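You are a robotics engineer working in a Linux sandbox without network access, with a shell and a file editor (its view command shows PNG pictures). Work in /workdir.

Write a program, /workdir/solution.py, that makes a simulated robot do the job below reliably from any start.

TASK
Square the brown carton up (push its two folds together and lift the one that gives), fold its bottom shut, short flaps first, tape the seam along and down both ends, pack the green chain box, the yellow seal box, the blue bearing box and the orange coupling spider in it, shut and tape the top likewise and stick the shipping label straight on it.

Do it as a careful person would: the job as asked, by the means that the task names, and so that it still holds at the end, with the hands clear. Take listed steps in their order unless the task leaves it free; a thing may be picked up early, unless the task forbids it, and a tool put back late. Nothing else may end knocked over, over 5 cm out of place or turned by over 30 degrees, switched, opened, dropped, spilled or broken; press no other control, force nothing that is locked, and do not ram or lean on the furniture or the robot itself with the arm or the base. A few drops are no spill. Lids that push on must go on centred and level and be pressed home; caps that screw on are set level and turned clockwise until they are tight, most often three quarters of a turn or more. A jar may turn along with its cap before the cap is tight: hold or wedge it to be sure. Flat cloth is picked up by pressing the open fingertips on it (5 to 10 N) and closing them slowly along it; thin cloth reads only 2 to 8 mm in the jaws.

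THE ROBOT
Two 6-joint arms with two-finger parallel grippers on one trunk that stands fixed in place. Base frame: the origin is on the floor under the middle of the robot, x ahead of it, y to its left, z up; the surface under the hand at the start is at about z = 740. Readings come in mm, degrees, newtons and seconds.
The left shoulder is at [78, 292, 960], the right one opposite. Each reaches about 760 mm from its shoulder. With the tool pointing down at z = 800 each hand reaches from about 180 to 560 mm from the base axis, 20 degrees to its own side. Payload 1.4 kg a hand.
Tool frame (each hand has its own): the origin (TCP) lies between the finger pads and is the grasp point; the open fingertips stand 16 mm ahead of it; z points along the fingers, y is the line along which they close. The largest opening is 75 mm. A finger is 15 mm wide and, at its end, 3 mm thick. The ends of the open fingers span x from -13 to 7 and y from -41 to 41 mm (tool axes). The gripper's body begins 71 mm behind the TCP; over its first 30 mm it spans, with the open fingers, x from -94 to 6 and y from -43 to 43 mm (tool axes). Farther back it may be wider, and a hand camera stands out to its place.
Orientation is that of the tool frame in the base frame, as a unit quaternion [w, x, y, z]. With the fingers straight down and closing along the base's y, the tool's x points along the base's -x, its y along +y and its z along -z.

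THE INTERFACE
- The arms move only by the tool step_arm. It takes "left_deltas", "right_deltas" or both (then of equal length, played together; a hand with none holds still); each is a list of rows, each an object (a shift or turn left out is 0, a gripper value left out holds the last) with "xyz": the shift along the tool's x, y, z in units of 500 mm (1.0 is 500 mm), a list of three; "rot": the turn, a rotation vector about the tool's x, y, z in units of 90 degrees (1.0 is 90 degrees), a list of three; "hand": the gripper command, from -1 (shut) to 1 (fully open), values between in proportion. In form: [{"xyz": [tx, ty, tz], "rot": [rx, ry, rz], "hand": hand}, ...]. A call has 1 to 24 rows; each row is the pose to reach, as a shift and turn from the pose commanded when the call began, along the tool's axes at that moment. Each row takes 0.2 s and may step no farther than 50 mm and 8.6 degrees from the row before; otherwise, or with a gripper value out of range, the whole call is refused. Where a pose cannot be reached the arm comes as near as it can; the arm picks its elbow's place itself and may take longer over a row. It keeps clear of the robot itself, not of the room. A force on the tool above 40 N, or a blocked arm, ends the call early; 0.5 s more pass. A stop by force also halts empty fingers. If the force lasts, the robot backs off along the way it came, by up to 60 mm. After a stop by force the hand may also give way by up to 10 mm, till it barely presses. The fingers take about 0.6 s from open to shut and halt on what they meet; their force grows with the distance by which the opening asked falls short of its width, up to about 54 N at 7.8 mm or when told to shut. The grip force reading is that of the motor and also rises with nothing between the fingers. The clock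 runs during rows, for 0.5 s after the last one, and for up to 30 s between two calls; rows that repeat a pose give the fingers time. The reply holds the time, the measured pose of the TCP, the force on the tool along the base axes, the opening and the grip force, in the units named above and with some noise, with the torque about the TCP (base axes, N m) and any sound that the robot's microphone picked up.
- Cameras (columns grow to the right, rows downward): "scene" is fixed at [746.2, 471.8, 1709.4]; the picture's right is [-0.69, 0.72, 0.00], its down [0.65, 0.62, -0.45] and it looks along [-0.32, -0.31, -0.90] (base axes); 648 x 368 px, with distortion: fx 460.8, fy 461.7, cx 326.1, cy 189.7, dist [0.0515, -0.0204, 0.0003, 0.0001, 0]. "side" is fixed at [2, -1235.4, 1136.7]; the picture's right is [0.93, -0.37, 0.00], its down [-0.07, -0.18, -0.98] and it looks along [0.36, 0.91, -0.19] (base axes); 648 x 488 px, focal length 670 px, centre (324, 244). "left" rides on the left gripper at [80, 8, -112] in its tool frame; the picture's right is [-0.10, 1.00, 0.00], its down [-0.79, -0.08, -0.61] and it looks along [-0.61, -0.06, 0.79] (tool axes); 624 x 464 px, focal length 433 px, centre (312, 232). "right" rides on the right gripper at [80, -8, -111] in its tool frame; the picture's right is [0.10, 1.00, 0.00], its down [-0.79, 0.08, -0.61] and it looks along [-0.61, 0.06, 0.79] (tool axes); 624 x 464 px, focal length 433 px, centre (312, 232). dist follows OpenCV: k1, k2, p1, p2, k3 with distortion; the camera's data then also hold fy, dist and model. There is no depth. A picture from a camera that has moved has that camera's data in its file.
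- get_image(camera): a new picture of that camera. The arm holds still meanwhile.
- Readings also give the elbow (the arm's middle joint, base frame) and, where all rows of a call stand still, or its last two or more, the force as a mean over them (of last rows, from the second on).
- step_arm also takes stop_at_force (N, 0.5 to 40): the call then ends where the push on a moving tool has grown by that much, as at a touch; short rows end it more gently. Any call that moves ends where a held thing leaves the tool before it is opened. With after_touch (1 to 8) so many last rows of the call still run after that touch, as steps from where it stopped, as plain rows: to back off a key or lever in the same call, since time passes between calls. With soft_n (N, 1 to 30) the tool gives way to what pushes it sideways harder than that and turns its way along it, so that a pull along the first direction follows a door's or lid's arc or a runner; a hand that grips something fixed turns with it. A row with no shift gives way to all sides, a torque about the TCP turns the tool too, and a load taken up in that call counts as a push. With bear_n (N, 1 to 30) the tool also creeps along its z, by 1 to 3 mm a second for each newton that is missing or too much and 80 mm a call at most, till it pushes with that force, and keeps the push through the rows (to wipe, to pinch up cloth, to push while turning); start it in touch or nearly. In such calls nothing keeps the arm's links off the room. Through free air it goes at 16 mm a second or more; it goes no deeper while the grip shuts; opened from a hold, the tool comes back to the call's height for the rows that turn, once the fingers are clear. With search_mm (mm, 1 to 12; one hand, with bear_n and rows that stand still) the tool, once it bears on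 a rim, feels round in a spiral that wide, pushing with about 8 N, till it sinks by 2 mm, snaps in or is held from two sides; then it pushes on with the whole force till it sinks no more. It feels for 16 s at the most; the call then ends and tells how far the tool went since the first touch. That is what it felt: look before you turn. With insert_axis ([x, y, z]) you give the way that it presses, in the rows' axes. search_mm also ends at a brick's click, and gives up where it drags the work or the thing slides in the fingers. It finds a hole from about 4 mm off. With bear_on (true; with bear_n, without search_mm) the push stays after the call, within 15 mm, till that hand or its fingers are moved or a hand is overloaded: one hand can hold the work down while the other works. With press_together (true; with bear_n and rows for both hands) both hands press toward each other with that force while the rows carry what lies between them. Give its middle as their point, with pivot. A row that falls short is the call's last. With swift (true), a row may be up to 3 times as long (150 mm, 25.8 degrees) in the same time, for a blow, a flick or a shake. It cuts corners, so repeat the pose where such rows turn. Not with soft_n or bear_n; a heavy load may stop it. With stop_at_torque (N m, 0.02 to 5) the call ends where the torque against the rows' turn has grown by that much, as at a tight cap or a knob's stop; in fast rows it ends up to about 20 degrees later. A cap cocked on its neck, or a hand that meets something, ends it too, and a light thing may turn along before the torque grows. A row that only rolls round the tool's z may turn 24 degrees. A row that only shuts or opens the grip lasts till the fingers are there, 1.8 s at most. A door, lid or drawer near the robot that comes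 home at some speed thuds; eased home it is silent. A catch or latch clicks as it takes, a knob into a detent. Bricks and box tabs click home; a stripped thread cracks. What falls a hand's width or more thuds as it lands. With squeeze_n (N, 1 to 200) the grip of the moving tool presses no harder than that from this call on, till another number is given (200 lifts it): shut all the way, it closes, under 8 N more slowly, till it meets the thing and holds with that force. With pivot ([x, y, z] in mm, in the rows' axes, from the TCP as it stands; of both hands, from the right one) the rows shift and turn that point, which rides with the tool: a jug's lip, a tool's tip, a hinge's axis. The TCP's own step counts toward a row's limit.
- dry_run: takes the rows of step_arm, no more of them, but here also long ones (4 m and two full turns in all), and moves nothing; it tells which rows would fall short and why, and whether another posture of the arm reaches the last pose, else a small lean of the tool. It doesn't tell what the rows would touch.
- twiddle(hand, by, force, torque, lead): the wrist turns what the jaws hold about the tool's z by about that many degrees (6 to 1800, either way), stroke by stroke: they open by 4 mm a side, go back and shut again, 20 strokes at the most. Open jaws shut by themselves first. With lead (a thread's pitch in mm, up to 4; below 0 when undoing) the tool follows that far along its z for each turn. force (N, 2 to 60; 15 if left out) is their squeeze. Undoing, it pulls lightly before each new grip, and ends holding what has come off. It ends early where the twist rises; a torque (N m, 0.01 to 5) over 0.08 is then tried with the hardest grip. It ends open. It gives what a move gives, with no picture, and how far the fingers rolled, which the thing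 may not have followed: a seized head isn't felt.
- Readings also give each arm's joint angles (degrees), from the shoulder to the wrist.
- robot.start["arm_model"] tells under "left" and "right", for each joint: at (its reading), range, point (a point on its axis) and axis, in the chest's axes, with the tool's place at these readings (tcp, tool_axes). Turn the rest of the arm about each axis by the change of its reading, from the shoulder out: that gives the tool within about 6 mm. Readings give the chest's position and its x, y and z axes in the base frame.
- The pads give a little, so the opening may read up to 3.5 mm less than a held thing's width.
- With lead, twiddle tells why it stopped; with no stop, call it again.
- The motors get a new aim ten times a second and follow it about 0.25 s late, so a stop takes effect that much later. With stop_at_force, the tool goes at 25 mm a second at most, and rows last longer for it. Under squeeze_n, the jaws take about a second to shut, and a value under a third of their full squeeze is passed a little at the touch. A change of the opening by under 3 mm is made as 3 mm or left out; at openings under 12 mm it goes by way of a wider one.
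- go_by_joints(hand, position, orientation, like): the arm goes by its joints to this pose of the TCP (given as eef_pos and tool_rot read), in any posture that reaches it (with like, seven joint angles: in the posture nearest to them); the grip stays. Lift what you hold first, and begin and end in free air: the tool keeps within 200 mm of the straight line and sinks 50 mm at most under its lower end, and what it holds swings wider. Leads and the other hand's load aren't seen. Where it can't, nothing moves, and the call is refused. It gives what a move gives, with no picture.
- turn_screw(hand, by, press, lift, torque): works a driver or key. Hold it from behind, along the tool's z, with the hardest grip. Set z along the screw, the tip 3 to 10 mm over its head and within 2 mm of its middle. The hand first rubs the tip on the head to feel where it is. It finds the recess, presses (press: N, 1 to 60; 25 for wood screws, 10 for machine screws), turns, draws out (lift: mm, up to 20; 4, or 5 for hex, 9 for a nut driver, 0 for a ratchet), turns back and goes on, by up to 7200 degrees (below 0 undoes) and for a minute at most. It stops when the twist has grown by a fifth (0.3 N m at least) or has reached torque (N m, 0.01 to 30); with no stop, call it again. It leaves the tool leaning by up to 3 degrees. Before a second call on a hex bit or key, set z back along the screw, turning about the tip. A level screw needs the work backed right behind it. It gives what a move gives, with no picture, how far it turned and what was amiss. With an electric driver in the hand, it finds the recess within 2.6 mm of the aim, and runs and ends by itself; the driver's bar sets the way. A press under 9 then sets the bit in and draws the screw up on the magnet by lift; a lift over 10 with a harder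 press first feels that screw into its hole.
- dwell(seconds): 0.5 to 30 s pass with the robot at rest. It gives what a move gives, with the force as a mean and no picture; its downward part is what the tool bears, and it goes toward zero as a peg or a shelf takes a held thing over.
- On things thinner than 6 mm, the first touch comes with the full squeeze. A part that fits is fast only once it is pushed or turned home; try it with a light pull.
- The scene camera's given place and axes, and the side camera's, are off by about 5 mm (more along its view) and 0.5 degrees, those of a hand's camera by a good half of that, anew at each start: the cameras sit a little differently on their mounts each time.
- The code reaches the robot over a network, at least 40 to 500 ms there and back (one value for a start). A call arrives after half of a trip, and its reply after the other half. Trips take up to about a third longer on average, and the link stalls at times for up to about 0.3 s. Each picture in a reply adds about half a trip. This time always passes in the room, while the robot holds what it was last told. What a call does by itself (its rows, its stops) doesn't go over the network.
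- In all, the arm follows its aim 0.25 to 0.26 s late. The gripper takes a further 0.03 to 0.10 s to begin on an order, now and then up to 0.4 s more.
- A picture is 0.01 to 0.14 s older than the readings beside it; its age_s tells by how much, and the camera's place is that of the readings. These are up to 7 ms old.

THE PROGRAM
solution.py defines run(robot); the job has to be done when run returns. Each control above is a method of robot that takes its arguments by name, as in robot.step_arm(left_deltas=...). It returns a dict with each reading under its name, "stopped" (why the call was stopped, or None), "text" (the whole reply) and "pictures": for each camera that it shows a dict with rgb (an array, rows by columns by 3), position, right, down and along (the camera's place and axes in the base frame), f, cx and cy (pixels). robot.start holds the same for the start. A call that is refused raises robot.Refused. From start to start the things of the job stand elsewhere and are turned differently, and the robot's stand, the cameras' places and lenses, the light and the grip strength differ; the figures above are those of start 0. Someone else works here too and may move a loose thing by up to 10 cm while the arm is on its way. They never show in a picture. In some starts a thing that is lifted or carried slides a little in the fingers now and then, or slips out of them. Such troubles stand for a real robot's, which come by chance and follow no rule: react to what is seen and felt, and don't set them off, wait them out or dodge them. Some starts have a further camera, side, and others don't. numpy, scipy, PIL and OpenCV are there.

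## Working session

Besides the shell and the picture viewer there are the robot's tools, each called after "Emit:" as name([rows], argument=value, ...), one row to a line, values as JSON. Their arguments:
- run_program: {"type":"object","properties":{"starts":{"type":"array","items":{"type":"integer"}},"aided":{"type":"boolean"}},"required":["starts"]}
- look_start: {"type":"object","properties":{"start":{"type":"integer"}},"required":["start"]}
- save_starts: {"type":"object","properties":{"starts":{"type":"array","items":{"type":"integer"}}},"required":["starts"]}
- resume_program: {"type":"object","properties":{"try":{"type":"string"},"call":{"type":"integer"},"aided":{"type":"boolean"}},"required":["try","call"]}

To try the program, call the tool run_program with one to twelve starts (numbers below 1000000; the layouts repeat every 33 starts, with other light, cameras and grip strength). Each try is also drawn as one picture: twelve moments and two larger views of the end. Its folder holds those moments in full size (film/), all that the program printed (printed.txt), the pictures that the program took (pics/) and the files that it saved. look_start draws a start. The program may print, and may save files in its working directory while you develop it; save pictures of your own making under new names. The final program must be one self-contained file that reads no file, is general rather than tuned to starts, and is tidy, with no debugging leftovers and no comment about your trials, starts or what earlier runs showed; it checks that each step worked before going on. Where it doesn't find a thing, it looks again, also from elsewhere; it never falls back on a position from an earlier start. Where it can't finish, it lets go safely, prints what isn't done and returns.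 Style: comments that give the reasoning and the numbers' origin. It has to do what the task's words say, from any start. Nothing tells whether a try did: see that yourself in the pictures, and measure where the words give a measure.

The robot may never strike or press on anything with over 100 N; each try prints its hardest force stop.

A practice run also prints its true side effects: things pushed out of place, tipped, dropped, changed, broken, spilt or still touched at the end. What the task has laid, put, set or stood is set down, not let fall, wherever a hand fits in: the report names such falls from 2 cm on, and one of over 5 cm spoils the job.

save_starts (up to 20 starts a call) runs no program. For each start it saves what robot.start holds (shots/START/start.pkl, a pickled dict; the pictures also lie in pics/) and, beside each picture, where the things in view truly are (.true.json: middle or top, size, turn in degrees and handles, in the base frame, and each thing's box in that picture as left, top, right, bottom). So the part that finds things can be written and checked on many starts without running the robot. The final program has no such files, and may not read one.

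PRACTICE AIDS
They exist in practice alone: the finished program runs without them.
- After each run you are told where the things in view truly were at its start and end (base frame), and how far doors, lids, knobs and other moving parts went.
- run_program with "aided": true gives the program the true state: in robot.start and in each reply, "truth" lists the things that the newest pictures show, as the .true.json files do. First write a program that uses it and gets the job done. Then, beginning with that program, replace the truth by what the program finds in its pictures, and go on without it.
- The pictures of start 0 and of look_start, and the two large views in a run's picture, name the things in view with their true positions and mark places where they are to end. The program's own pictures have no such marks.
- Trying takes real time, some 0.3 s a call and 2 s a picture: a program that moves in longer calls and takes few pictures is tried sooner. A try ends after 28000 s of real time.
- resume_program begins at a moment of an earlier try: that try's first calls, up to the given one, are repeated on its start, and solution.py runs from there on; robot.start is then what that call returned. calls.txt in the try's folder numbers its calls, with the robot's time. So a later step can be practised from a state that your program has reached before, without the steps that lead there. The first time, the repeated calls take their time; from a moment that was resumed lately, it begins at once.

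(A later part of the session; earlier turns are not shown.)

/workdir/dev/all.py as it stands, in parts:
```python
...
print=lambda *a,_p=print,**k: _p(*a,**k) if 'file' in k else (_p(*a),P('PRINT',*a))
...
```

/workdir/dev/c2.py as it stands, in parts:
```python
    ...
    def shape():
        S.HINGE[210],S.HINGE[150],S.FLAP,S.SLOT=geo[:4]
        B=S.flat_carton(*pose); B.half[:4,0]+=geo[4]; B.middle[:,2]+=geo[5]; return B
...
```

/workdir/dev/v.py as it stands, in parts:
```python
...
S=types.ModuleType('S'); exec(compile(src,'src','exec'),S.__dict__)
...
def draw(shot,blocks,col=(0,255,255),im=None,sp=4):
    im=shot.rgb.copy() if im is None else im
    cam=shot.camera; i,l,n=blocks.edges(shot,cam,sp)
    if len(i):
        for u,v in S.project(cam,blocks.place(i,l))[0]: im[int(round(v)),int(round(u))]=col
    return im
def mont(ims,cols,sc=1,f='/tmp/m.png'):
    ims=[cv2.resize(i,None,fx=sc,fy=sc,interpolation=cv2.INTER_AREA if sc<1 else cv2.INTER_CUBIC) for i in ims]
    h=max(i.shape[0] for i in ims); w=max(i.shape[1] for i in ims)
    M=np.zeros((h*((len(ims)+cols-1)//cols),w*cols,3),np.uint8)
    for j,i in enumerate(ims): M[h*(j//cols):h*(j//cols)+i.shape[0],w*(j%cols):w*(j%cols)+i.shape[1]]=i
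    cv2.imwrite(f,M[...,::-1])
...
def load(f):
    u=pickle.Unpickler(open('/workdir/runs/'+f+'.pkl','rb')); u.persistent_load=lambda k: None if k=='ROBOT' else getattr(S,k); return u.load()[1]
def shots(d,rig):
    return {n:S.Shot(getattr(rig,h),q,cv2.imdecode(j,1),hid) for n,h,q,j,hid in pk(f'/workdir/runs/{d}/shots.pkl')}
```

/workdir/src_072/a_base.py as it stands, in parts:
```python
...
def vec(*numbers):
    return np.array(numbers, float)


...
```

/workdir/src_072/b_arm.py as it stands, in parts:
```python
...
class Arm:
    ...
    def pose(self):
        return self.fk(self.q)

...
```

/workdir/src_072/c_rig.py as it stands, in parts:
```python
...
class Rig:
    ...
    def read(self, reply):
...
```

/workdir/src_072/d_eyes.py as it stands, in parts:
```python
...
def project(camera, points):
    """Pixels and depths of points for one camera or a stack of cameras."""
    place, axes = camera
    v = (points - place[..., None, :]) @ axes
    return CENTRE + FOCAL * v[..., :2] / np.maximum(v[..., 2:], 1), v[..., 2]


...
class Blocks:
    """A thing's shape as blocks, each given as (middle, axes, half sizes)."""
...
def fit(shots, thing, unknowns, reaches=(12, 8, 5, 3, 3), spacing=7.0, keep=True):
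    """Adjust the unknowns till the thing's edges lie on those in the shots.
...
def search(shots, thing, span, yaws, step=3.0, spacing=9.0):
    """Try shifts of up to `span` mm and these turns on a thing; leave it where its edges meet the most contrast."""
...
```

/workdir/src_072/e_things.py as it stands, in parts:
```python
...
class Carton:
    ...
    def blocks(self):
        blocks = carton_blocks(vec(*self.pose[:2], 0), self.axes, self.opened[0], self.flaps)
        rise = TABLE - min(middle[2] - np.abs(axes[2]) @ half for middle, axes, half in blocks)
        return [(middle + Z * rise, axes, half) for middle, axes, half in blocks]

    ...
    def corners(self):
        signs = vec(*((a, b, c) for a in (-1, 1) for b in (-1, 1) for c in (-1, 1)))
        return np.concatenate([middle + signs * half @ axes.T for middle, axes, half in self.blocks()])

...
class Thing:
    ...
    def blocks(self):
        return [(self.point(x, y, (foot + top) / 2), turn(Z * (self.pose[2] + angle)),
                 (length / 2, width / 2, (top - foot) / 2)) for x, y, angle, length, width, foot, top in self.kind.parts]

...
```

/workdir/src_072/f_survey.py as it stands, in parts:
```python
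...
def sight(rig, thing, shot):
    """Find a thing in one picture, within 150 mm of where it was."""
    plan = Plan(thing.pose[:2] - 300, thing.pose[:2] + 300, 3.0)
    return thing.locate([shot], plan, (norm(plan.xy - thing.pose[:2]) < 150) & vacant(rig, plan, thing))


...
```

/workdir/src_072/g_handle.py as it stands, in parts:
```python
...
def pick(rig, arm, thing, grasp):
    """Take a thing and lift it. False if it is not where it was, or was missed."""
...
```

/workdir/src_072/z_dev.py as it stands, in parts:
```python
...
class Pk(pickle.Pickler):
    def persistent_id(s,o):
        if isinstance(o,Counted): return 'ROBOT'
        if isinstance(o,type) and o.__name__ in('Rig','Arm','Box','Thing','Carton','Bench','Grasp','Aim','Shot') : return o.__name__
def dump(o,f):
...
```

View /workdir/runs/072_start8/film.png

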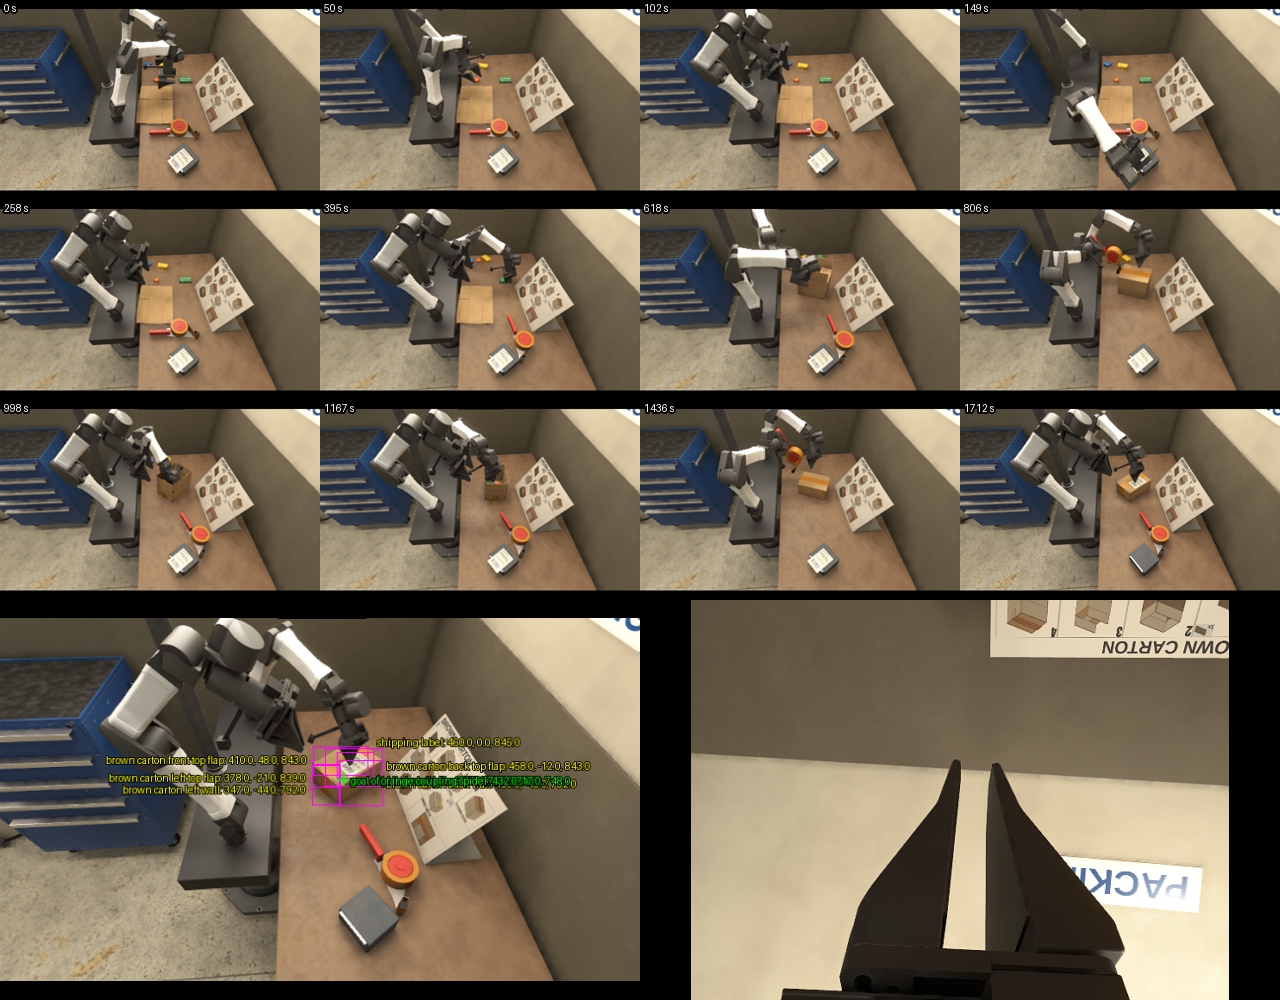

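```bash
cd /workdir; sed -i "s/'Grasp','Aim','Shot')/'Grasp','Aim','Shot','Pinched')/" src/z_dev.py; cat src/l_tape.py | sed -n 60,260p
```

```text
            recover(rig, rig.right, gun)
    raise Trouble('the tape gun could not be picked up')


def park_gun(rig, gun):
    _, pose = plan_move(rig, rig.right, gun, [TAPING_GRASP], round_the_spot(rig), carrying_grasps()[:8:2])
    put(rig, rig.right, gun.pose.copy() if pose is None else pose)


class Stroke:
    """The gun's way over the carton. Places are those of the roller's axis: `u` along the seam from its middle,
    `z` above the carton's top. The gun leans toward where it goes; `push` acts that way and `press` downward."""

    END = LONG / 2 + BOARD + ROLLER_RADIUS

    def __init__(self, rig, carton, held):
        self.rig, self.carton, self.held = rig, carton, held
        self.seam = carton.lengthwise(SEAM)
        self.along, self.top = heading(self.seam), carton.middle + Z * (HINGE[LONG] + BOARD)

    def aim(self, u, z, lean, push=0, press=0):
        axes = frame(np.cross(Z, self.along), x=-Z * cos(lean) - self.along * sin(lean))
        force = self.along * push - Z * press
        # The pads let the roller give way by 1.7 mm a newton, which the readings do not show.
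        roller = self.top + self.along * u + Z * z + axes[:, 1] * 1.7 * (force @ axes[:, 1])
        aim = self.held.grasp.aim(roller - axes @ ROLLER, axes)
        aim.pushes = [(roller, force), (roller - axes @ (ROLLER + (20, 10, -29)), Z * GUN_WEIGHT)]
        return aim

    def roll(self, *stages, step=5, steer=0.6):
        """Go through the stages and trim out the roller's error across its push (sideways by the share `steer`).
        Returns how far it has gone beyond the last one along the push."""
        arm = self.rig.right
        if not self.rig.move({arm: [self.aim(*stage) for stage in stages]}, step, hold=1):
            raise Trouble('the tape gun was stopped')
        roller, force = self.aim(*stages[-1]).pushes[0]
        error, way = roller - self.held.point(ROLLER), force / max(norm(force), 0.01)
        aside = heading(self.seam - 90)
        self.rig.correct(arm, np.clip(0.6 * (error - way * (error @ way)) + (steer - 0.6) * aside * (error @ aside), -5, 5))
        return -error @ way

    def hold(self, u, aside, tools, opening, touch):
        """Press the flaps down with the left hand at a point of the top, from the height at which it will `touch`
        them; their springs take about 15 N. Returns its aim there."""
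        rig, arm = self.rig, self.rig.left
        point = self.top + self.along * u + heading(self.seam - 90) * aside
        ways = best_ways(rig, self.carton, [
            {arm: [at_tip(point + Z * up, tool(self.seam, -pitch, roll), opening, -Z * force)
                   for up, force in ((touch + 45, 0), (touch + 22, 0), (touch, 0), (touch * 0.7, 6), (0, 17))]}
            for pitch, roll in tools])
        rig.go(arm, ways[arm][0])
        rig.move(part(ways, 1), 12)
        rig.settle(part(ways, 1), 2.0, 2)
        rig.move(part(ways, 2, 5), 7, hold=2)
        # A carton that stands on its flaps sways with the hand, and is led back.
        sway = np.clip(point - arm.tip, -10, 10) * (1, 1, 0) * (self.carton.axes[2, 2] > 0)
        rig.correct(arm, sway + Z * np.clip((arm.force[2] - 20) / 3, -3, 5))
        rig.move(part(ways, 4), 4, hold=1)
        return ways[arm][4]

    def let_go(self, hold):
        """Take the left hand off, away from the gun that leans over it."""
        tip = hold.pushes[0][0]
        self.rig.move({self.rig.left: [at_tip(tip + self.along * u + Z * up, hold.R) for u, up in ((4, 10), (35, 24), (60, 55))]}, 10)

    def asides(self):
        """Go on as before, then to either side of that, then as before again; each time with fresh ears."""
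        for shift in (0, -8, 16, -8):
            self.top = self.top + heading(self.seam - 90) * shift
            self.rig.heard.clear()
            yield

    def up_the_wall(self):
        radius = ROLLER_RADIUS
        self.roll((-self.END - 25, -DOWN, 12), step=12)
        # The wall is up to 10 mm from where it is reckoned. The tape is heard ripping off the roll once it sticks;
        # a roller that is held back by 5 mm without that sound stands beside the middle.
        for _ in self.asides():
            self.roll((-self.END - 14, -DOWN, 12))
            for u in vec(-3, 1, 5, 9, 13, 17) - self.END:
                if self.roll((u, -DOWN, 12, 3.5)) < -5 or self.rig.hears('rip'):
                    break
            if self.rig.hears('rip'):
                break
        u += 2
        self.roll((u, -DOWN / 2, 12, 3.5), step=4)
        # The roller would leap over the edge and leave a gap, so it is lifted over it and set down just behind it.
        edge = u + radius + np.clip(self.roll((u, -4, 12, 3.5), step=4) / 2, -6, 6)
        self.roll((u, 4, 12, 1.5), (u - 4, radius + 6, 12), (edge + 8, radius + 8, 12), step=4)
        for _ in range(4):
            self.top -= Z * self.roll((edge + 8, radius, 12, 0, 3.5), step=3, steer=0.2) / 2
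            if (self.held.point(ROLLER) - self.top) @ self.along < edge + 11:
                break

    def along_the_top(self, *places):
        for u, lean in places:
            self.top -= Z * self.roll((u, ROLLER_RADIUS, lean, 0, 4))

    def down_the_wall(self):
        for u in np.arange(-20, 20, 4) + self.END:
            if self.roll((u, ROLLER_RADIUS, 48, 0, 4), step=4, steer=0.1) > 9:
                break
        else:
            raise Trouble('the roller does not find the edge')
        # Pushed at the wall, the leaning gun rides up by some 10 mm, and must not get back on the edge.
        for _ in self.asides():
            u = self.END - 3
            self.roll((u + 5, -18, 48), step=4)
            for z, push in ((-18, 2.5), (-20, 3.5), (-DOWN * 0.7, 3.5), (-DOWN, 3.5)):
                u -= self.roll((u, z, 48, -push), step=4)
            if self.rig.hears('rip'):
                break
        return u

    def cut(self, u):
        """Tip the gun toward the wall till its blade, 25 mm ahead of the roller, parts the tape."""
        for lean in range(44, 19, -4):
            self.rig.heard.clear()
            self.roll((u - ROLLER_RADIUS + max(ROLLER_RADIUS, 25 * cos(lean) - 11 * sin(lean)), -DOWN, lean, -2))
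            if self.rig.hears('snap'):
                break
        self.roll((self.END + 30, -30, 30))
        self.roll((self.END + 40, 60, 25), step=15)

    def run(self):
        """One strip, from the far wall to the near one. The left hand holds both flaps shut till the tape does,
        and then keeps the carton from sliding."""
        rig, ready = self.rig, (-self.END - 25, 40, 12)
        rig.go(rig.right, self.aim(-self.END - 40, 50, 12))
        self.roll(ready)
        self.roll(ready)
        for sides in ((5, -35), (-10, -50)):
            if self.held.measure(rig, self.carton, self.seam + vec(*sides)):
                break
            self.held.slip[:] = 0
        # The fingers, 62 mm apart, meet the sloping flaps 44 mm from their hinges.
        slope = 90 - self.carton.flaps[upper_flaps(self.carton, 1, 0) > 0].mean()
        hold = self.hold(80, 0, [(35, 0), (45, 0), (25, 0)], 62, min(44 * sin(slope) / cos(slope), 48))
        # Standing on its flaps, the carton yields to that hand by some 4 mm.
        self.top -= heading(self.seam - 90) * 4 * (self.carton.axes[2, 2] > 0)
        self.up_the_wall()
        self.along_the_top((-75, 14), (-48, 14))
        self.let_go(hold)
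        hold = self.hold(-10, 58, [(pitch, roll) for pitch in (25, 35, 15) for roll in (24, 32)], 0, 0)
        self.along_the_top((-20, 15), (10, 22), (38, 32), (65, 41), (88, 48))
        self.cut(self.down_the_wall())
        self.let_go(hold)


def shows_tape(rig, arm, carton, points, out):
    """Whether the strip covers these points of the face that looks `out`. It is redder and yellower than the card
    beside it by 0.7 to 1.6, but gloss can hide that from one side."""
    across, shots = heading(carton.lengthwise(SEAM) + 90), []
    while len(points) and len(shots) < 4:
        # The strip is 48 mm wide, and the seam's own crack shows through its middle.
        places = points[:, None] + across * vec(-16, -12, -8, 8, 12, 16, -50, -42, -34, 34, 42, 50)[:, None]
        shot = look(rig, arm, np.vstack([*places[:, [6, 11]], carton.middle + Z * 50]), (260, 400),
                    50 if out is Z else 15, facing=out, unlike=shots)
        fit([shot], carton, [(shot.wobble, 3 * WOBBLE)], (10, 6, 4))
        pixels = project(shot.camera, places.reshape(-1, 3))[0].reshape(len(points), -1, 2)
        warmth = shot.sample(shot.tones, pixels)[..., 1:].sum(-1)
        taped = (np.median(warmth[:, :6], 1) - np.median(warmth[:, 6:], 1) > 0.3) & lookup(shot.clear, pixels).all(1)
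        points, shots = points[~taped], shots + [shot]
    return not len(points)


def bare_stretches(rig, carton):
    """Those of the seam and the end walls under it that lack tape."""
    along, top = heading(carton.lengthwise(SEAM)), carton.middle + Z * (HINGE[LONG] + BOARD)
    stretches = {'seam': (rig.left, Z, top + np.linspace(-96, 96, 25)[:, None] * along)}
    for name, arm, out in (('near end', rig.left, along), ('far end', rig.right, -along)):
        stretches[name] = arm, out, top + out * (LONG / 2 + BOARD) - np.linspace(12, 36, 5)[:, None] * Z
    return [name for name, (arm, out, points) in stretches.items() if not shows_tape(rig, arm, carton, points, out)]


def tape_seam(rig, carton):
    gun, longs = rig.gun, upper_flaps(carton, 1, 0) > 0
    for _ in range(3):
        rig.go(rig.left, REST)
        held = take_gun(rig, gun)
        Stroke(rig, carton, held).run()
        park_gun(rig, gun)
        carton.flaps[longs] = 90
        watch(rig, carton)
        bare = bare_stretches(rig, carton)
        if not bare:
            break
        if 'seam' in bare:
            watch(rig, carton, flaps=12 * longs)
    if carton.flaps[longs].max() < 80:
        raise Trouble('the tape does not hold the flaps')
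    carton.flaps[upper_flaps(carton, 1, 1) > 0] = 90
    rig.doubts += [f'tape on the {stretch} at the {"bottom" if carton.axes[2, 2] > 0 else "top"}' for stretch in bare]
```

```bash
cd /workdir && cat > dev/ends.py <<'E'
# montage per try: the pictures of the tape checks (bottom, top) and of the label, cropped to the carton
import sys; sys.path.insert(0,'dev')
from v import *
import re
ims=[]
for d in sys.argv[1:]:
    log=open(f'runs/{d}/log.txt').read(); rig=load(d+'/k9'); sh=shots(d,rig); ns=sorted(sh); row=[]
    bs=[int(x) for x in re.findall(r'bare_stretches (\d+)',log)]; k9=int(re.search(r'MARK k9 (\d+)',log)[1])
    for n,k,cnt in((max(b for b in bs if b<=k9),'k9',3),(bs[-1],'k16',3),(int(re.findall(r'stuck_label (\d+)',log)[-1]),'k17',1)):
        c=load(d+'/'+k).carton
        for m in [m for m in ns if m<=n][-cnt:]:
            px=S.project(sh[m].camera,c.corners())[0]; lo=np.clip(px.min(0)-8,0,None).astype(int); hi=(px.max(0)+8).astype(int)
            im=sh[m].rgb[lo[1]:hi[1],lo[0]:hi[0]]; f=min(200/im.shape[1],170/im.shape[0]); row.append(cv2.resize(im,None,fx=f,fy=f,interpolation=cv2.INTER_AREA))
    ims+=row
mont(ims,7)
E
python3 dev/ends.py 072_start{12,18,20,24,27,3}
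```

```text
(no output)
```

View /tmp/m.png

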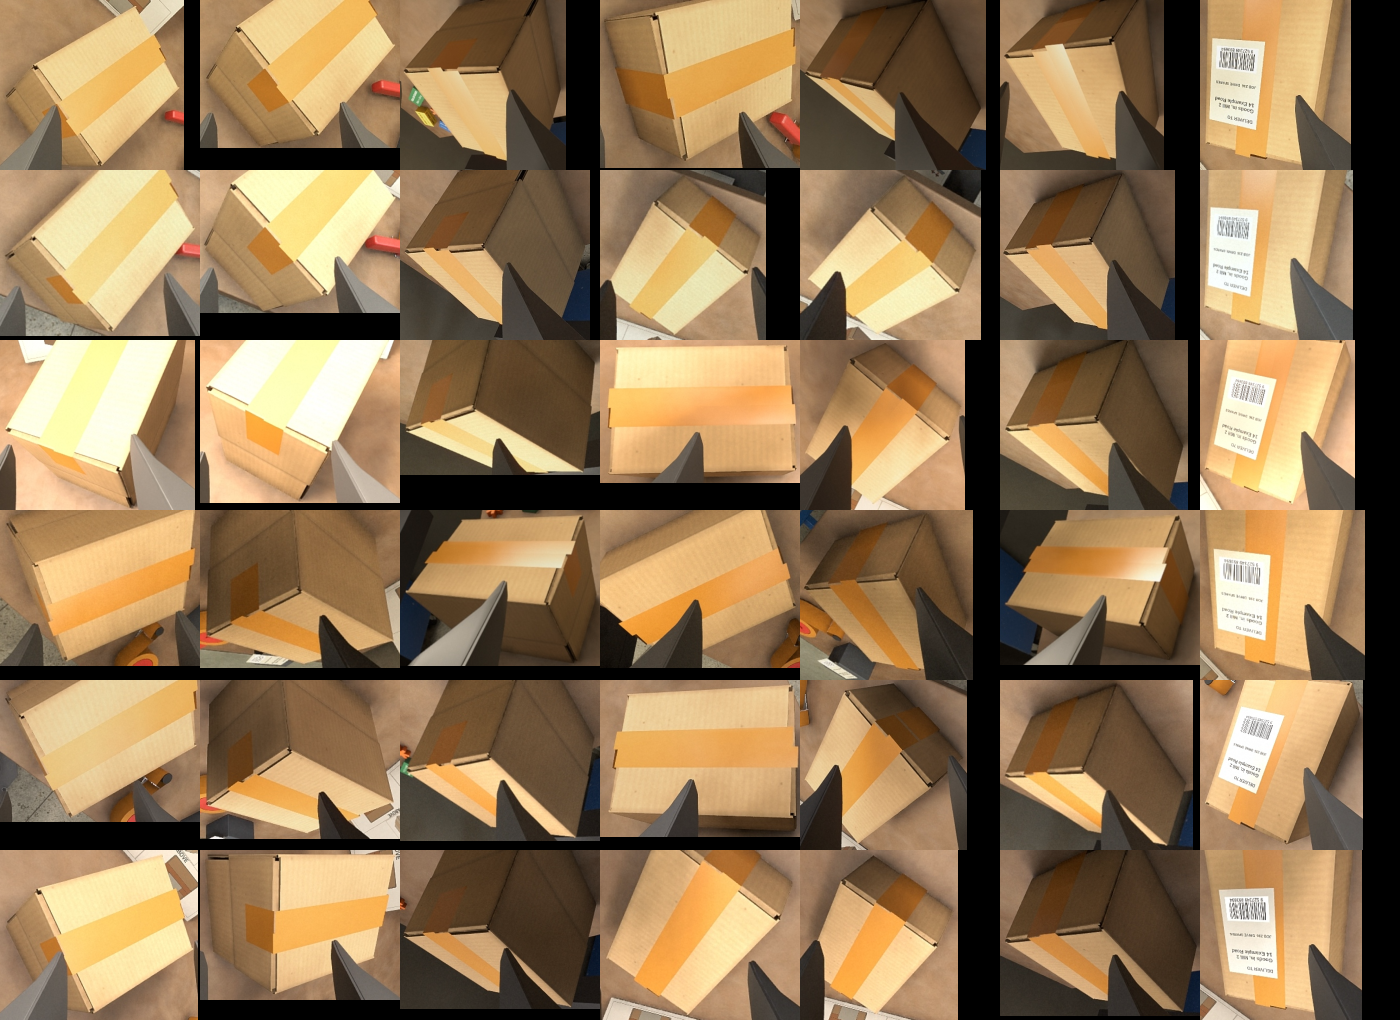

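```bash
cd /workdir; ls *.png dev/*.png 2>/dev/null; for d in runs/072*; do echo $(basename $d) $(grep -c "pick.*False" $d/log.txt) $(grep -c "sight.*False" $d/log.txt) $(grep -c "stroke" $d/log.txt) $(grep -c push_folds $d/log.txt) $(grep -c draw_near $d/log.txt) $(grep pinched $d/log.txt | cut -d' ' -f7- | cut -d'(' -f1) minwatch $(grep "   watch" $d/log.txt | awk '{print $3}' | sort -n | head -3); done; sed -n 1,60p src/l_tape.py
```

```text
072_start12 2 0 2 1 0 0.84 [-11.5 -1.3 2. 48.3] minwatch 0.63 0.67 0.70
072_start18 2 0 2 1 3 0.86 [-4.4 -0.3 -0.2 48.6] minwatch 0.70 0.71 0.71
072_start20 0 0 2 1 0 0.69 [ 3. -1.9 -0.5 54.9] minwatch 0.68 0.70 0.71
072_start21 0 0 2 1 2 0.95 [-6.6 -0. -0.6 48.3] minwatch 0.66 0.67 0.69
072_start24 0 0 2 1 0 0.85 [-11.7 -1.6 0.9 50.2] minwatch 0.68 0.69 0.71
072_start27 0 0 2 1 0 0.76 [ 6.4 -1. 0.1 47.4] minwatch 0.56 0.59 0.66
072_start29 0 0 2 1 0 0.80 [ 1.7 1.2 0.7 48.3] minwatch 0.58 0.67 0.74
072_start3 1 1 2 1 0 0.75 [ 0.5 1.1 -0.6 47.9] minwatch 0.68 0.73 0.73
072_start5 0 1 2 1 0 0.52 [ 8.9 0.9 0.1 57.5] minwatch 0.61 0.68 0.70
072_start8 0 0 2 1 0 0.83 [-6.4 4.9 -0. 48.4] minwatch 0.67 0.70 0.71


# -------------------------------------------------------------------- taping

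DOWN = 50.0     # how far the tape goes down the end walls; the card shows about 45 mm


class InHand:
    """The gun as it sits in a hand: `slip` holds how far the grasp is shifted and turned, in the gun's axes."""

    def __init__(self, arm, planned):
        self.arm, self.planned, self.slip = arm, planned, np.zeros(6)
        self.beside = []

    @property
    def grasp(self):
        return Grasp(self.planned.p + self.slip[:3], turn(self.slip[3:]) @ self.planned.R)

    def point(self, local):
        (p, R), grasp = self.arm.pose, self.grasp
        return p + R @ grasp.R.T @ (local - grasp.p)

    def blocks(self):
        axes = self.arm.pose[1] @ self.grasp.R.T
        return self.beside + [(self.point(middle - Z * TABLE), axes @ own, half)
                              for middle, own, half in Thing('tape gun').blocks()]

    def measure(self, rig, carton, sides):
        """Measure it against the carton, with both in the other hand's pictures: the tape sticks only within about
        10 mm of the seam, and the two arms together err as much. False if it is not made out."""
        gun = [self.point(vec(x, y, 29)) for x, y in ((108, -60), (100, -40), (55, -30), (0, -55), (0, 55))]
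        points = np.vstack([gun * 2, patch(carton.middle + Z * HINGE[LONG], (LONG / 2, SHORT / 2), carton.lengthwise(0), 3)])
        shots = []
        for side in sides:
            shots.append(look(rig, rig.other(self.arm), points, (330, 440), 32, side, unlike=shots))
        cameras = [(shot.wobble, 4 * WOBBLE) for shot in shots] + [(carton.flaps, upper_flaps(carton, 3, 0))]
        fit(shots, carton, cameras, (24, 16, 10, 6, 4))
        self.beside = []
        for k, span in ((4, 30), (0, 24), (1, 14), (4, 30)):
            sweep(shots, self, self.slip, k, np.arange(-span, span + 1, 2.0))
        slip = [(self.slip, vec(8, 8, 8, 0.7, 4, 1.5))]
        share = fit(shots, self, slip, (12, 8, 5, 3), 5.0)
        self.beside = carton.blocks()
        return min(share, fit(shots, self, slip + cameras[:-1], (4, 3, 3), 5.0)) > 0.42


def round_the_spot(rig):
    """What the standing carton and the fingers at it need of the bench."""
    return [Box(rig.bench.spot, (170, 190, 100))]


def take_gun(rig, gun):
    for _ in range(5):
        try:
            if not usable(rig, rig.right, gun, [TAPING_GRASP]):
                set_aside(rig, rig.right, gun, carrying_grasps(), round_the_spot(rig), [TAPING_GRASP])
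            if pick(rig, rig.right, gun, TAPING_GRASP):
                return InHand(rig.right, TAPING_GRASP)
        except Slipped:
            recover(rig, rig.right, gun)
```

```bash
cd /workdir && for d in runs/072*; do awk -v d=$(basename $d) '/^##/{s=$2} /^   watch/{if($3<0.65)print d,s,$0}' $d/log.txt | cut -c1-150; done; cat > /tmp/t.py <<'E'
import sys; sys.path.insert(0,'dev')
from v import *
import re
ims=[]
for d in [os.path.basename(x) for x in sorted(glob.glob('runs/072*'))]:
    log=open(f'runs/{d}/log.txt').read(); rig=load(d+'/k17'); sh=shots(d,rig); f=rig.feeder
    L=re.findall(r'sight (\d+) label  (\w+) \S+ \[(.*?)\] (.*)',log); n=int(L[-1][0]); far=np.array(L[-2][2].split(),float); near=np.array(L[-1][2].split(),float)
    f.pose[:]=near; s=sh[n]; share=S.fit([s],f,[(f.pose,S.vec(5,5,4)),(s.wobble,S.RANGING)],(8,5,3,3),4.0)
    print(d,L[-1][1],'near-far',(near-far)@f.axes,'refit',(f.pose-near)@f.axes,'%.2f'%share,s.wobble[2].round(1),re.search(r'pinched \d+ \S+ (\S+ \[.*?\])',log)[1],[l[l.index(' R['):].strip() for l in open(f'runs/{d}/trace.txt') if 'peel/grip' in l])
    if d[9:] in('12','24','27','5'): ims.append(draw(s,S.Blocks(f.blocks())))
mont(ims,2,0.9)
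E
python3 /tmp/t.py
```

```text
072_start12 9    watch 436 0.63 [409.7  16.7  -0.8] op[89.4] [90 90 90 90  4  2  1  1] | bbf=90 fbf=90 lbf=90 lw=87 rbf=90
072_start27 9    watch 458 0.56 [403.   19.6   0.1] op[91.] [90 90 90 90  2  0 -2  1] | bbf=90 fbf=90 lbf=90 lw=87 rbf=91
072_start27 15    watch 726 0.59 [435.8  23.1 158.2] op[88.3] [90 90 90 90 90 85 90 87] | bbf=90 btf=90 fbf=90 ftf=90 lbf=90 ltf=90 lw=88 rbf=90 rtf=9
072_start29 9    watch 399 0.58 [453.6  16.6   0.1] op[89.] [90 90 90 90  4  0  5 -1] | bbf=90 fbf=90 lbf=90 lw=87 rbf=90
072_start5 9    watch 353 0.61 [409.1  16.   -1.5] op[90.5] [90 90 90 90  3  0 -2  0] | bbf=90 fbf=90 lbf=90 lw=87 rbf=90
072_start12 True near-far [ 2.8 -3.9 -0.7] refit [-0.   0.2  0. ] 0.84 1.9 0.84 [-11.5  -1.3   2.   48.3] ['R[ 386 -391  820] F[-2 -1  6] g0']
072_start18 True near-far [2.7 4.5 0.9] refit [-0.1 -0.1 -0. ] 0.81 -3.0 0.86 [-4.4 -0.3 -0.2 48.6] ['R[ 434 -396  849] F[-2  1  5] g0']
072_start20 True near-far [-1.   3.6  2. ] refit [-0.1  0.2  0. ] 0.70 -0.9 0.69 [ 3.  -1.9 -0.5 54.9] ['R[ 435 -421  829] F[-10   2  11] g3']
072_start21 True near-far [ 0.8 -0.2 -0.4] refit [-0.1 -0.1 -0.1] 0.83 -5.7 0.95 [-6.6 -0.  -0.6 48.3] ['R[ 504 -423  840] F[-2  1  4] g0']
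072_start24 True near-far [ 4.2 -1.8  0.5] refit [-0.2 -0.  -0. ] 0.81 0.5 0.85 [-11.7  -1.6   0.9  50.2] ['R[ 540 -386  842] F[1 0 4] g0']
072_start27 True near-far [ 3.4  2.7 -0.9] refit [ 0.  -0.1 -0.1] 0.82 -6.5 0.76 [ 6.4 -1.   0.1 47.4] ['R[ 383 -465  840] F[-7  2  8] g0']
072_start29 True near-far [-1.9  0.9 -0.6] refit [1.6 2.9 0.6] 0.80 -6.5 0.80 [ 1.7  1.2  0.7 48.3] ['R[ 546 -316  846] F[-7  2  8] g0']
072_start3 True near-far [ 3.4 -3.2 -0.1] refit [-0.1 -0.  -0. ] 0.80 -2.7 0.75 [ 0.5  1.1 -0.6 47.9] ['R[ 459 -508  838] F[-7  0  8] g0']
072_start5 False near-far [0. 0. 0.] refit [-2.7  4.7  0.5] 0.81 -10.1 0.52 [ 8.9  0.9  0.1 57.5] ['R[ 426 -401  827] F[-7  6  8] g4']
072_start8 True near-far [-3.  -6.7  0.2] refit [ 0.3 -0.4 -0.3] 0.76 -4.4 0.83 [-6.4  4.9 -0.  48.4] ['R[ 353 -602  835] F[-3 -2  5] g0']
```

View /tmp/m.png

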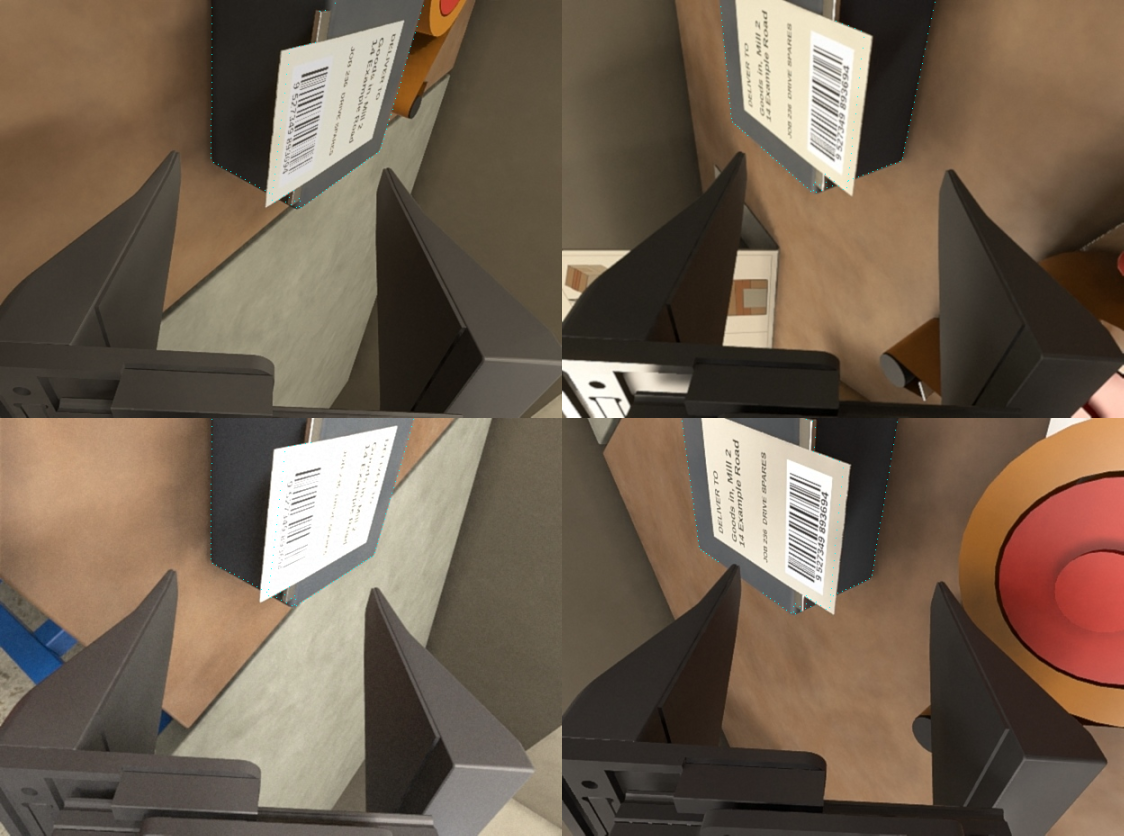

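```bash
cd /workdir && grep -h '"f"' shots/{0,5,9,17,25}/pics/000_right.json | cut -c1-60 | head -5; python3 -c "
import json
print({json.load(open(f'/workdir/shots/{s}/pics/000_{h}.json')).get('f') for s in range(33) for h in ('left','right')})"; for d in 12 18 3; do grep -B2 "pick.*False" runs/072_start$d/log.txt | cut -c1-110; done; grep -B1 "draw_near" runs/072_start18/log.txt | cut -c1-110; cat src/j_tip.py | sed -n 40,70p
```

```text
{"position": [191.8, -34.1, 1068.2], "right": [-0.099, 0.995
{"position": [221.1, -397.9, 1066.3], "right": [-0.0919, 0.9
{"position": [193.1, -4.2, 1068.2], "right": [-0.1027, 0.994
{"position": [188.5, -59.0, 1120.2], "right": [-0.1034, 0.99
{"position": [234.9, -354.7, 1065.4], "right": [-0.0907, 0.9
{432.8}
   sight 119 green  True 0.41 [410.8 321.5 -84. ] ([412, 318, 752], -85.0)
   line_up True 1.00 [-0.3 -0.6 -0.2]
   pick 127 green  False g75
   sight 129 green  True 0.60 [427.3 237.1 -83.6] ([427, 233, 752], -85.0)
   pick 129 green  False g75
## 8 tape the bottom seam
   sight 254 tape g True 0.66 [ 664.4 -420.8 -245.1] ([649, -384, 769], -70.0)
   pick 254 tape g False g75
--
## 15 tape the top seam
   sight 618 tape g True 0.60 [ 649.9 -359.8 -236.4] ([633, -325, 769], -69.0)
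   pick 618 tape g False g75
   sight 60 tape g True 0.69 [ 500.9 -300.2   -2.6] ([463, -303, 769], -3.0)
   line_up True 0.92 [ 0.7  0.8 -0.7]
   pick 68 tape g False g49
   sight 261 tape g True 0.65 [ 681.6 -388.2 -427.6] ([662, -352, 769], -68.0)
   draw_near 261 tape gun
--
   sight 398 green  True 0.47 [631.5 367.5 -69.5] ([632, 370, 752], 111.0)
   draw_near 398 green chain box
--
   sight 624 tape g True 0.47 [ 670.2 -328.   -68. ] ([653, -295, 769], -68.0)
   draw_near 624 tape gun
        if best[0] >= 8:
            break
    _, ways, after = best
    if ways is None:
        raise Trouble('there is no room to turn the carton over')
    bring(rig, part(ways, 0))
    rig.move(part(ways, 1), 15)
    rig.settle(part(ways, 1), 2.5, 2)
    rig.move(part(ways, 2, 4), 8, hold=1)
    rig.move(part(ways, 4, -7), 14, hold=1)
    rig.move(part(ways, -7, -3), 6, hold=1)
    rig.move(part(ways, -3, 99), 10)
    before = carton.moved(after.pose + (0, 0, carton.pose[2]))
    carton.pose, carton.attitude = after.pose, after.attitude
    watch(rig, carton, opened=3, flaps=3 * (carton.flaps < 45), otherwise=[before])


def stand(rig, carton, bottom):
    """Tip the carton till its bottom faces up (1) or down (-1)."""
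    for _ in range(6):
        if carton.axes[2, 2] * bottom > 0.9:
            return
        lying = abs(carton.axes[2, 2]) < 0.5
        # Its far side must stay clear of the card, and its near side on the bench.
        x = max(rig.bench.spot[0] - 20 * (not lying), rig.bench.front + 120)
        tip_over(rig, carton, [vec(x + dx, 20, TABLE) for dx in (0, -20)], 20 * (lying and bottom < 0))
    raise Trouble('the carton could not be turned over')
```

```bash
cd /workdir && ls && wc -l src/*.py && cat dev/build.sh && cat dev/all.py
```

```text
__pycache__
dev
pics
runs
shots
solution.py
src
src_072
start0
    87 src/a_base.py
   133 src/b_arm.py
   251 src/c_rig.py
   315 src/d_eyes.py
   214 src/e_things.py
   174 src/f_survey.py
   221 src/g_handle.py
   174 src/h_carton.py
   105 src/i_square.py
    66 src/j_tip.py
   149 src/k_flaps.py
   252 src/l_tape.py
   115 src/m_pack.py
   175 src/n_label.py
    98 src/o_job.py
    90 src/z_dev.py
  2619 total
#!/bin/bash
# dev/build.sh [dev file]  -> solution.py ; without argument builds the final program
cd /workdir
if [ -n "$1" ]; then cat src/[a-y]_*.py src/z_dev.py "$@" > solution.py; else cat src/[a-y]_*.py > solution.py; fi
python3 -m py_compile solution.py
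spy('roomiest',lambda r,*a:round(r[1])) if 0 else 0
spy('look_in',lambda r,*a:{k[:4]:round(v) for k,v in r.items()})
spy('draw_near',lambda r,rig,a,t,g:t.name)
spy('push_folds',lambda r,rig,c,t:f'tilt {t} {r}')
spy('stuck_label',lambda r,rig,c:f'{SHARE[0]:.2f} {r and r.pose} {label_place(c)} {tr(rig,"label feeder")}')
_pm=Pinched.measure
def pm(s,rig):
    r=_pm(s,rig); P('   pinched',rig.robot.n,r,'%.2f'%SHARE[0],s.slip,tr(rig,'label feeder')); return r
Pinched.measure=pm
_run=Stroke.run
def srun(s):
    rig=s.rig; f=s.roll; L=[]
    def roll(*a,**k):
        n=len(rig.heard); e=f(*a,**k); r=s.held.point(ROLLER)-s.carton.middle-Z*(HINGE[LONG]+BOARD); h=' '.join(rig.heard[n:])
        L.append('%d/%d/%d'%(r@s.along,r@heading(s.seam-90),r[2])+'*'*h.count('rip')+'S'*h.count('snap')); return e
    s.roll=roll
    try: _run(s)
    finally: P('   stroke',rig.robot.n,*L[3:14]); P('         ',*L[14:])
Stroke.run=srun
print=lambda *a,_p=print,**k: _p(*a,**k) if 'file' in k else (_p(*a),P('PRINT',*a))
def main(rig):
    if not FROM: survey(rig); rig.k=0; P(np.array([rig.bench.front,rig.bench.right]),*[f'{t.name[:3]}{np.round(t.pose).astype(int)}' for t in rig.things]); mark(rig,'k0')
    if rig.carton is None: rig.gun,rig.feeder,*_,rig.carton=rig.things
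    while rig.k<(UNTIL or len(JOB)):
        P('##',rig.k,JOB[rig.k][0]); attempt(rig,JOB[rig.k][1]); rig.k+=1; mark(rig,f'k{rig.k}')
    withdraw(rig); P('DONE',rig.doubts,peek(rig))
_lu=line_up
def line_up(t,*a):
    p=t.pose.copy(); r=_lu(t,*a); P('   line_up',r,'%.2f'%SHARE[0],t.pose-p); return r
```

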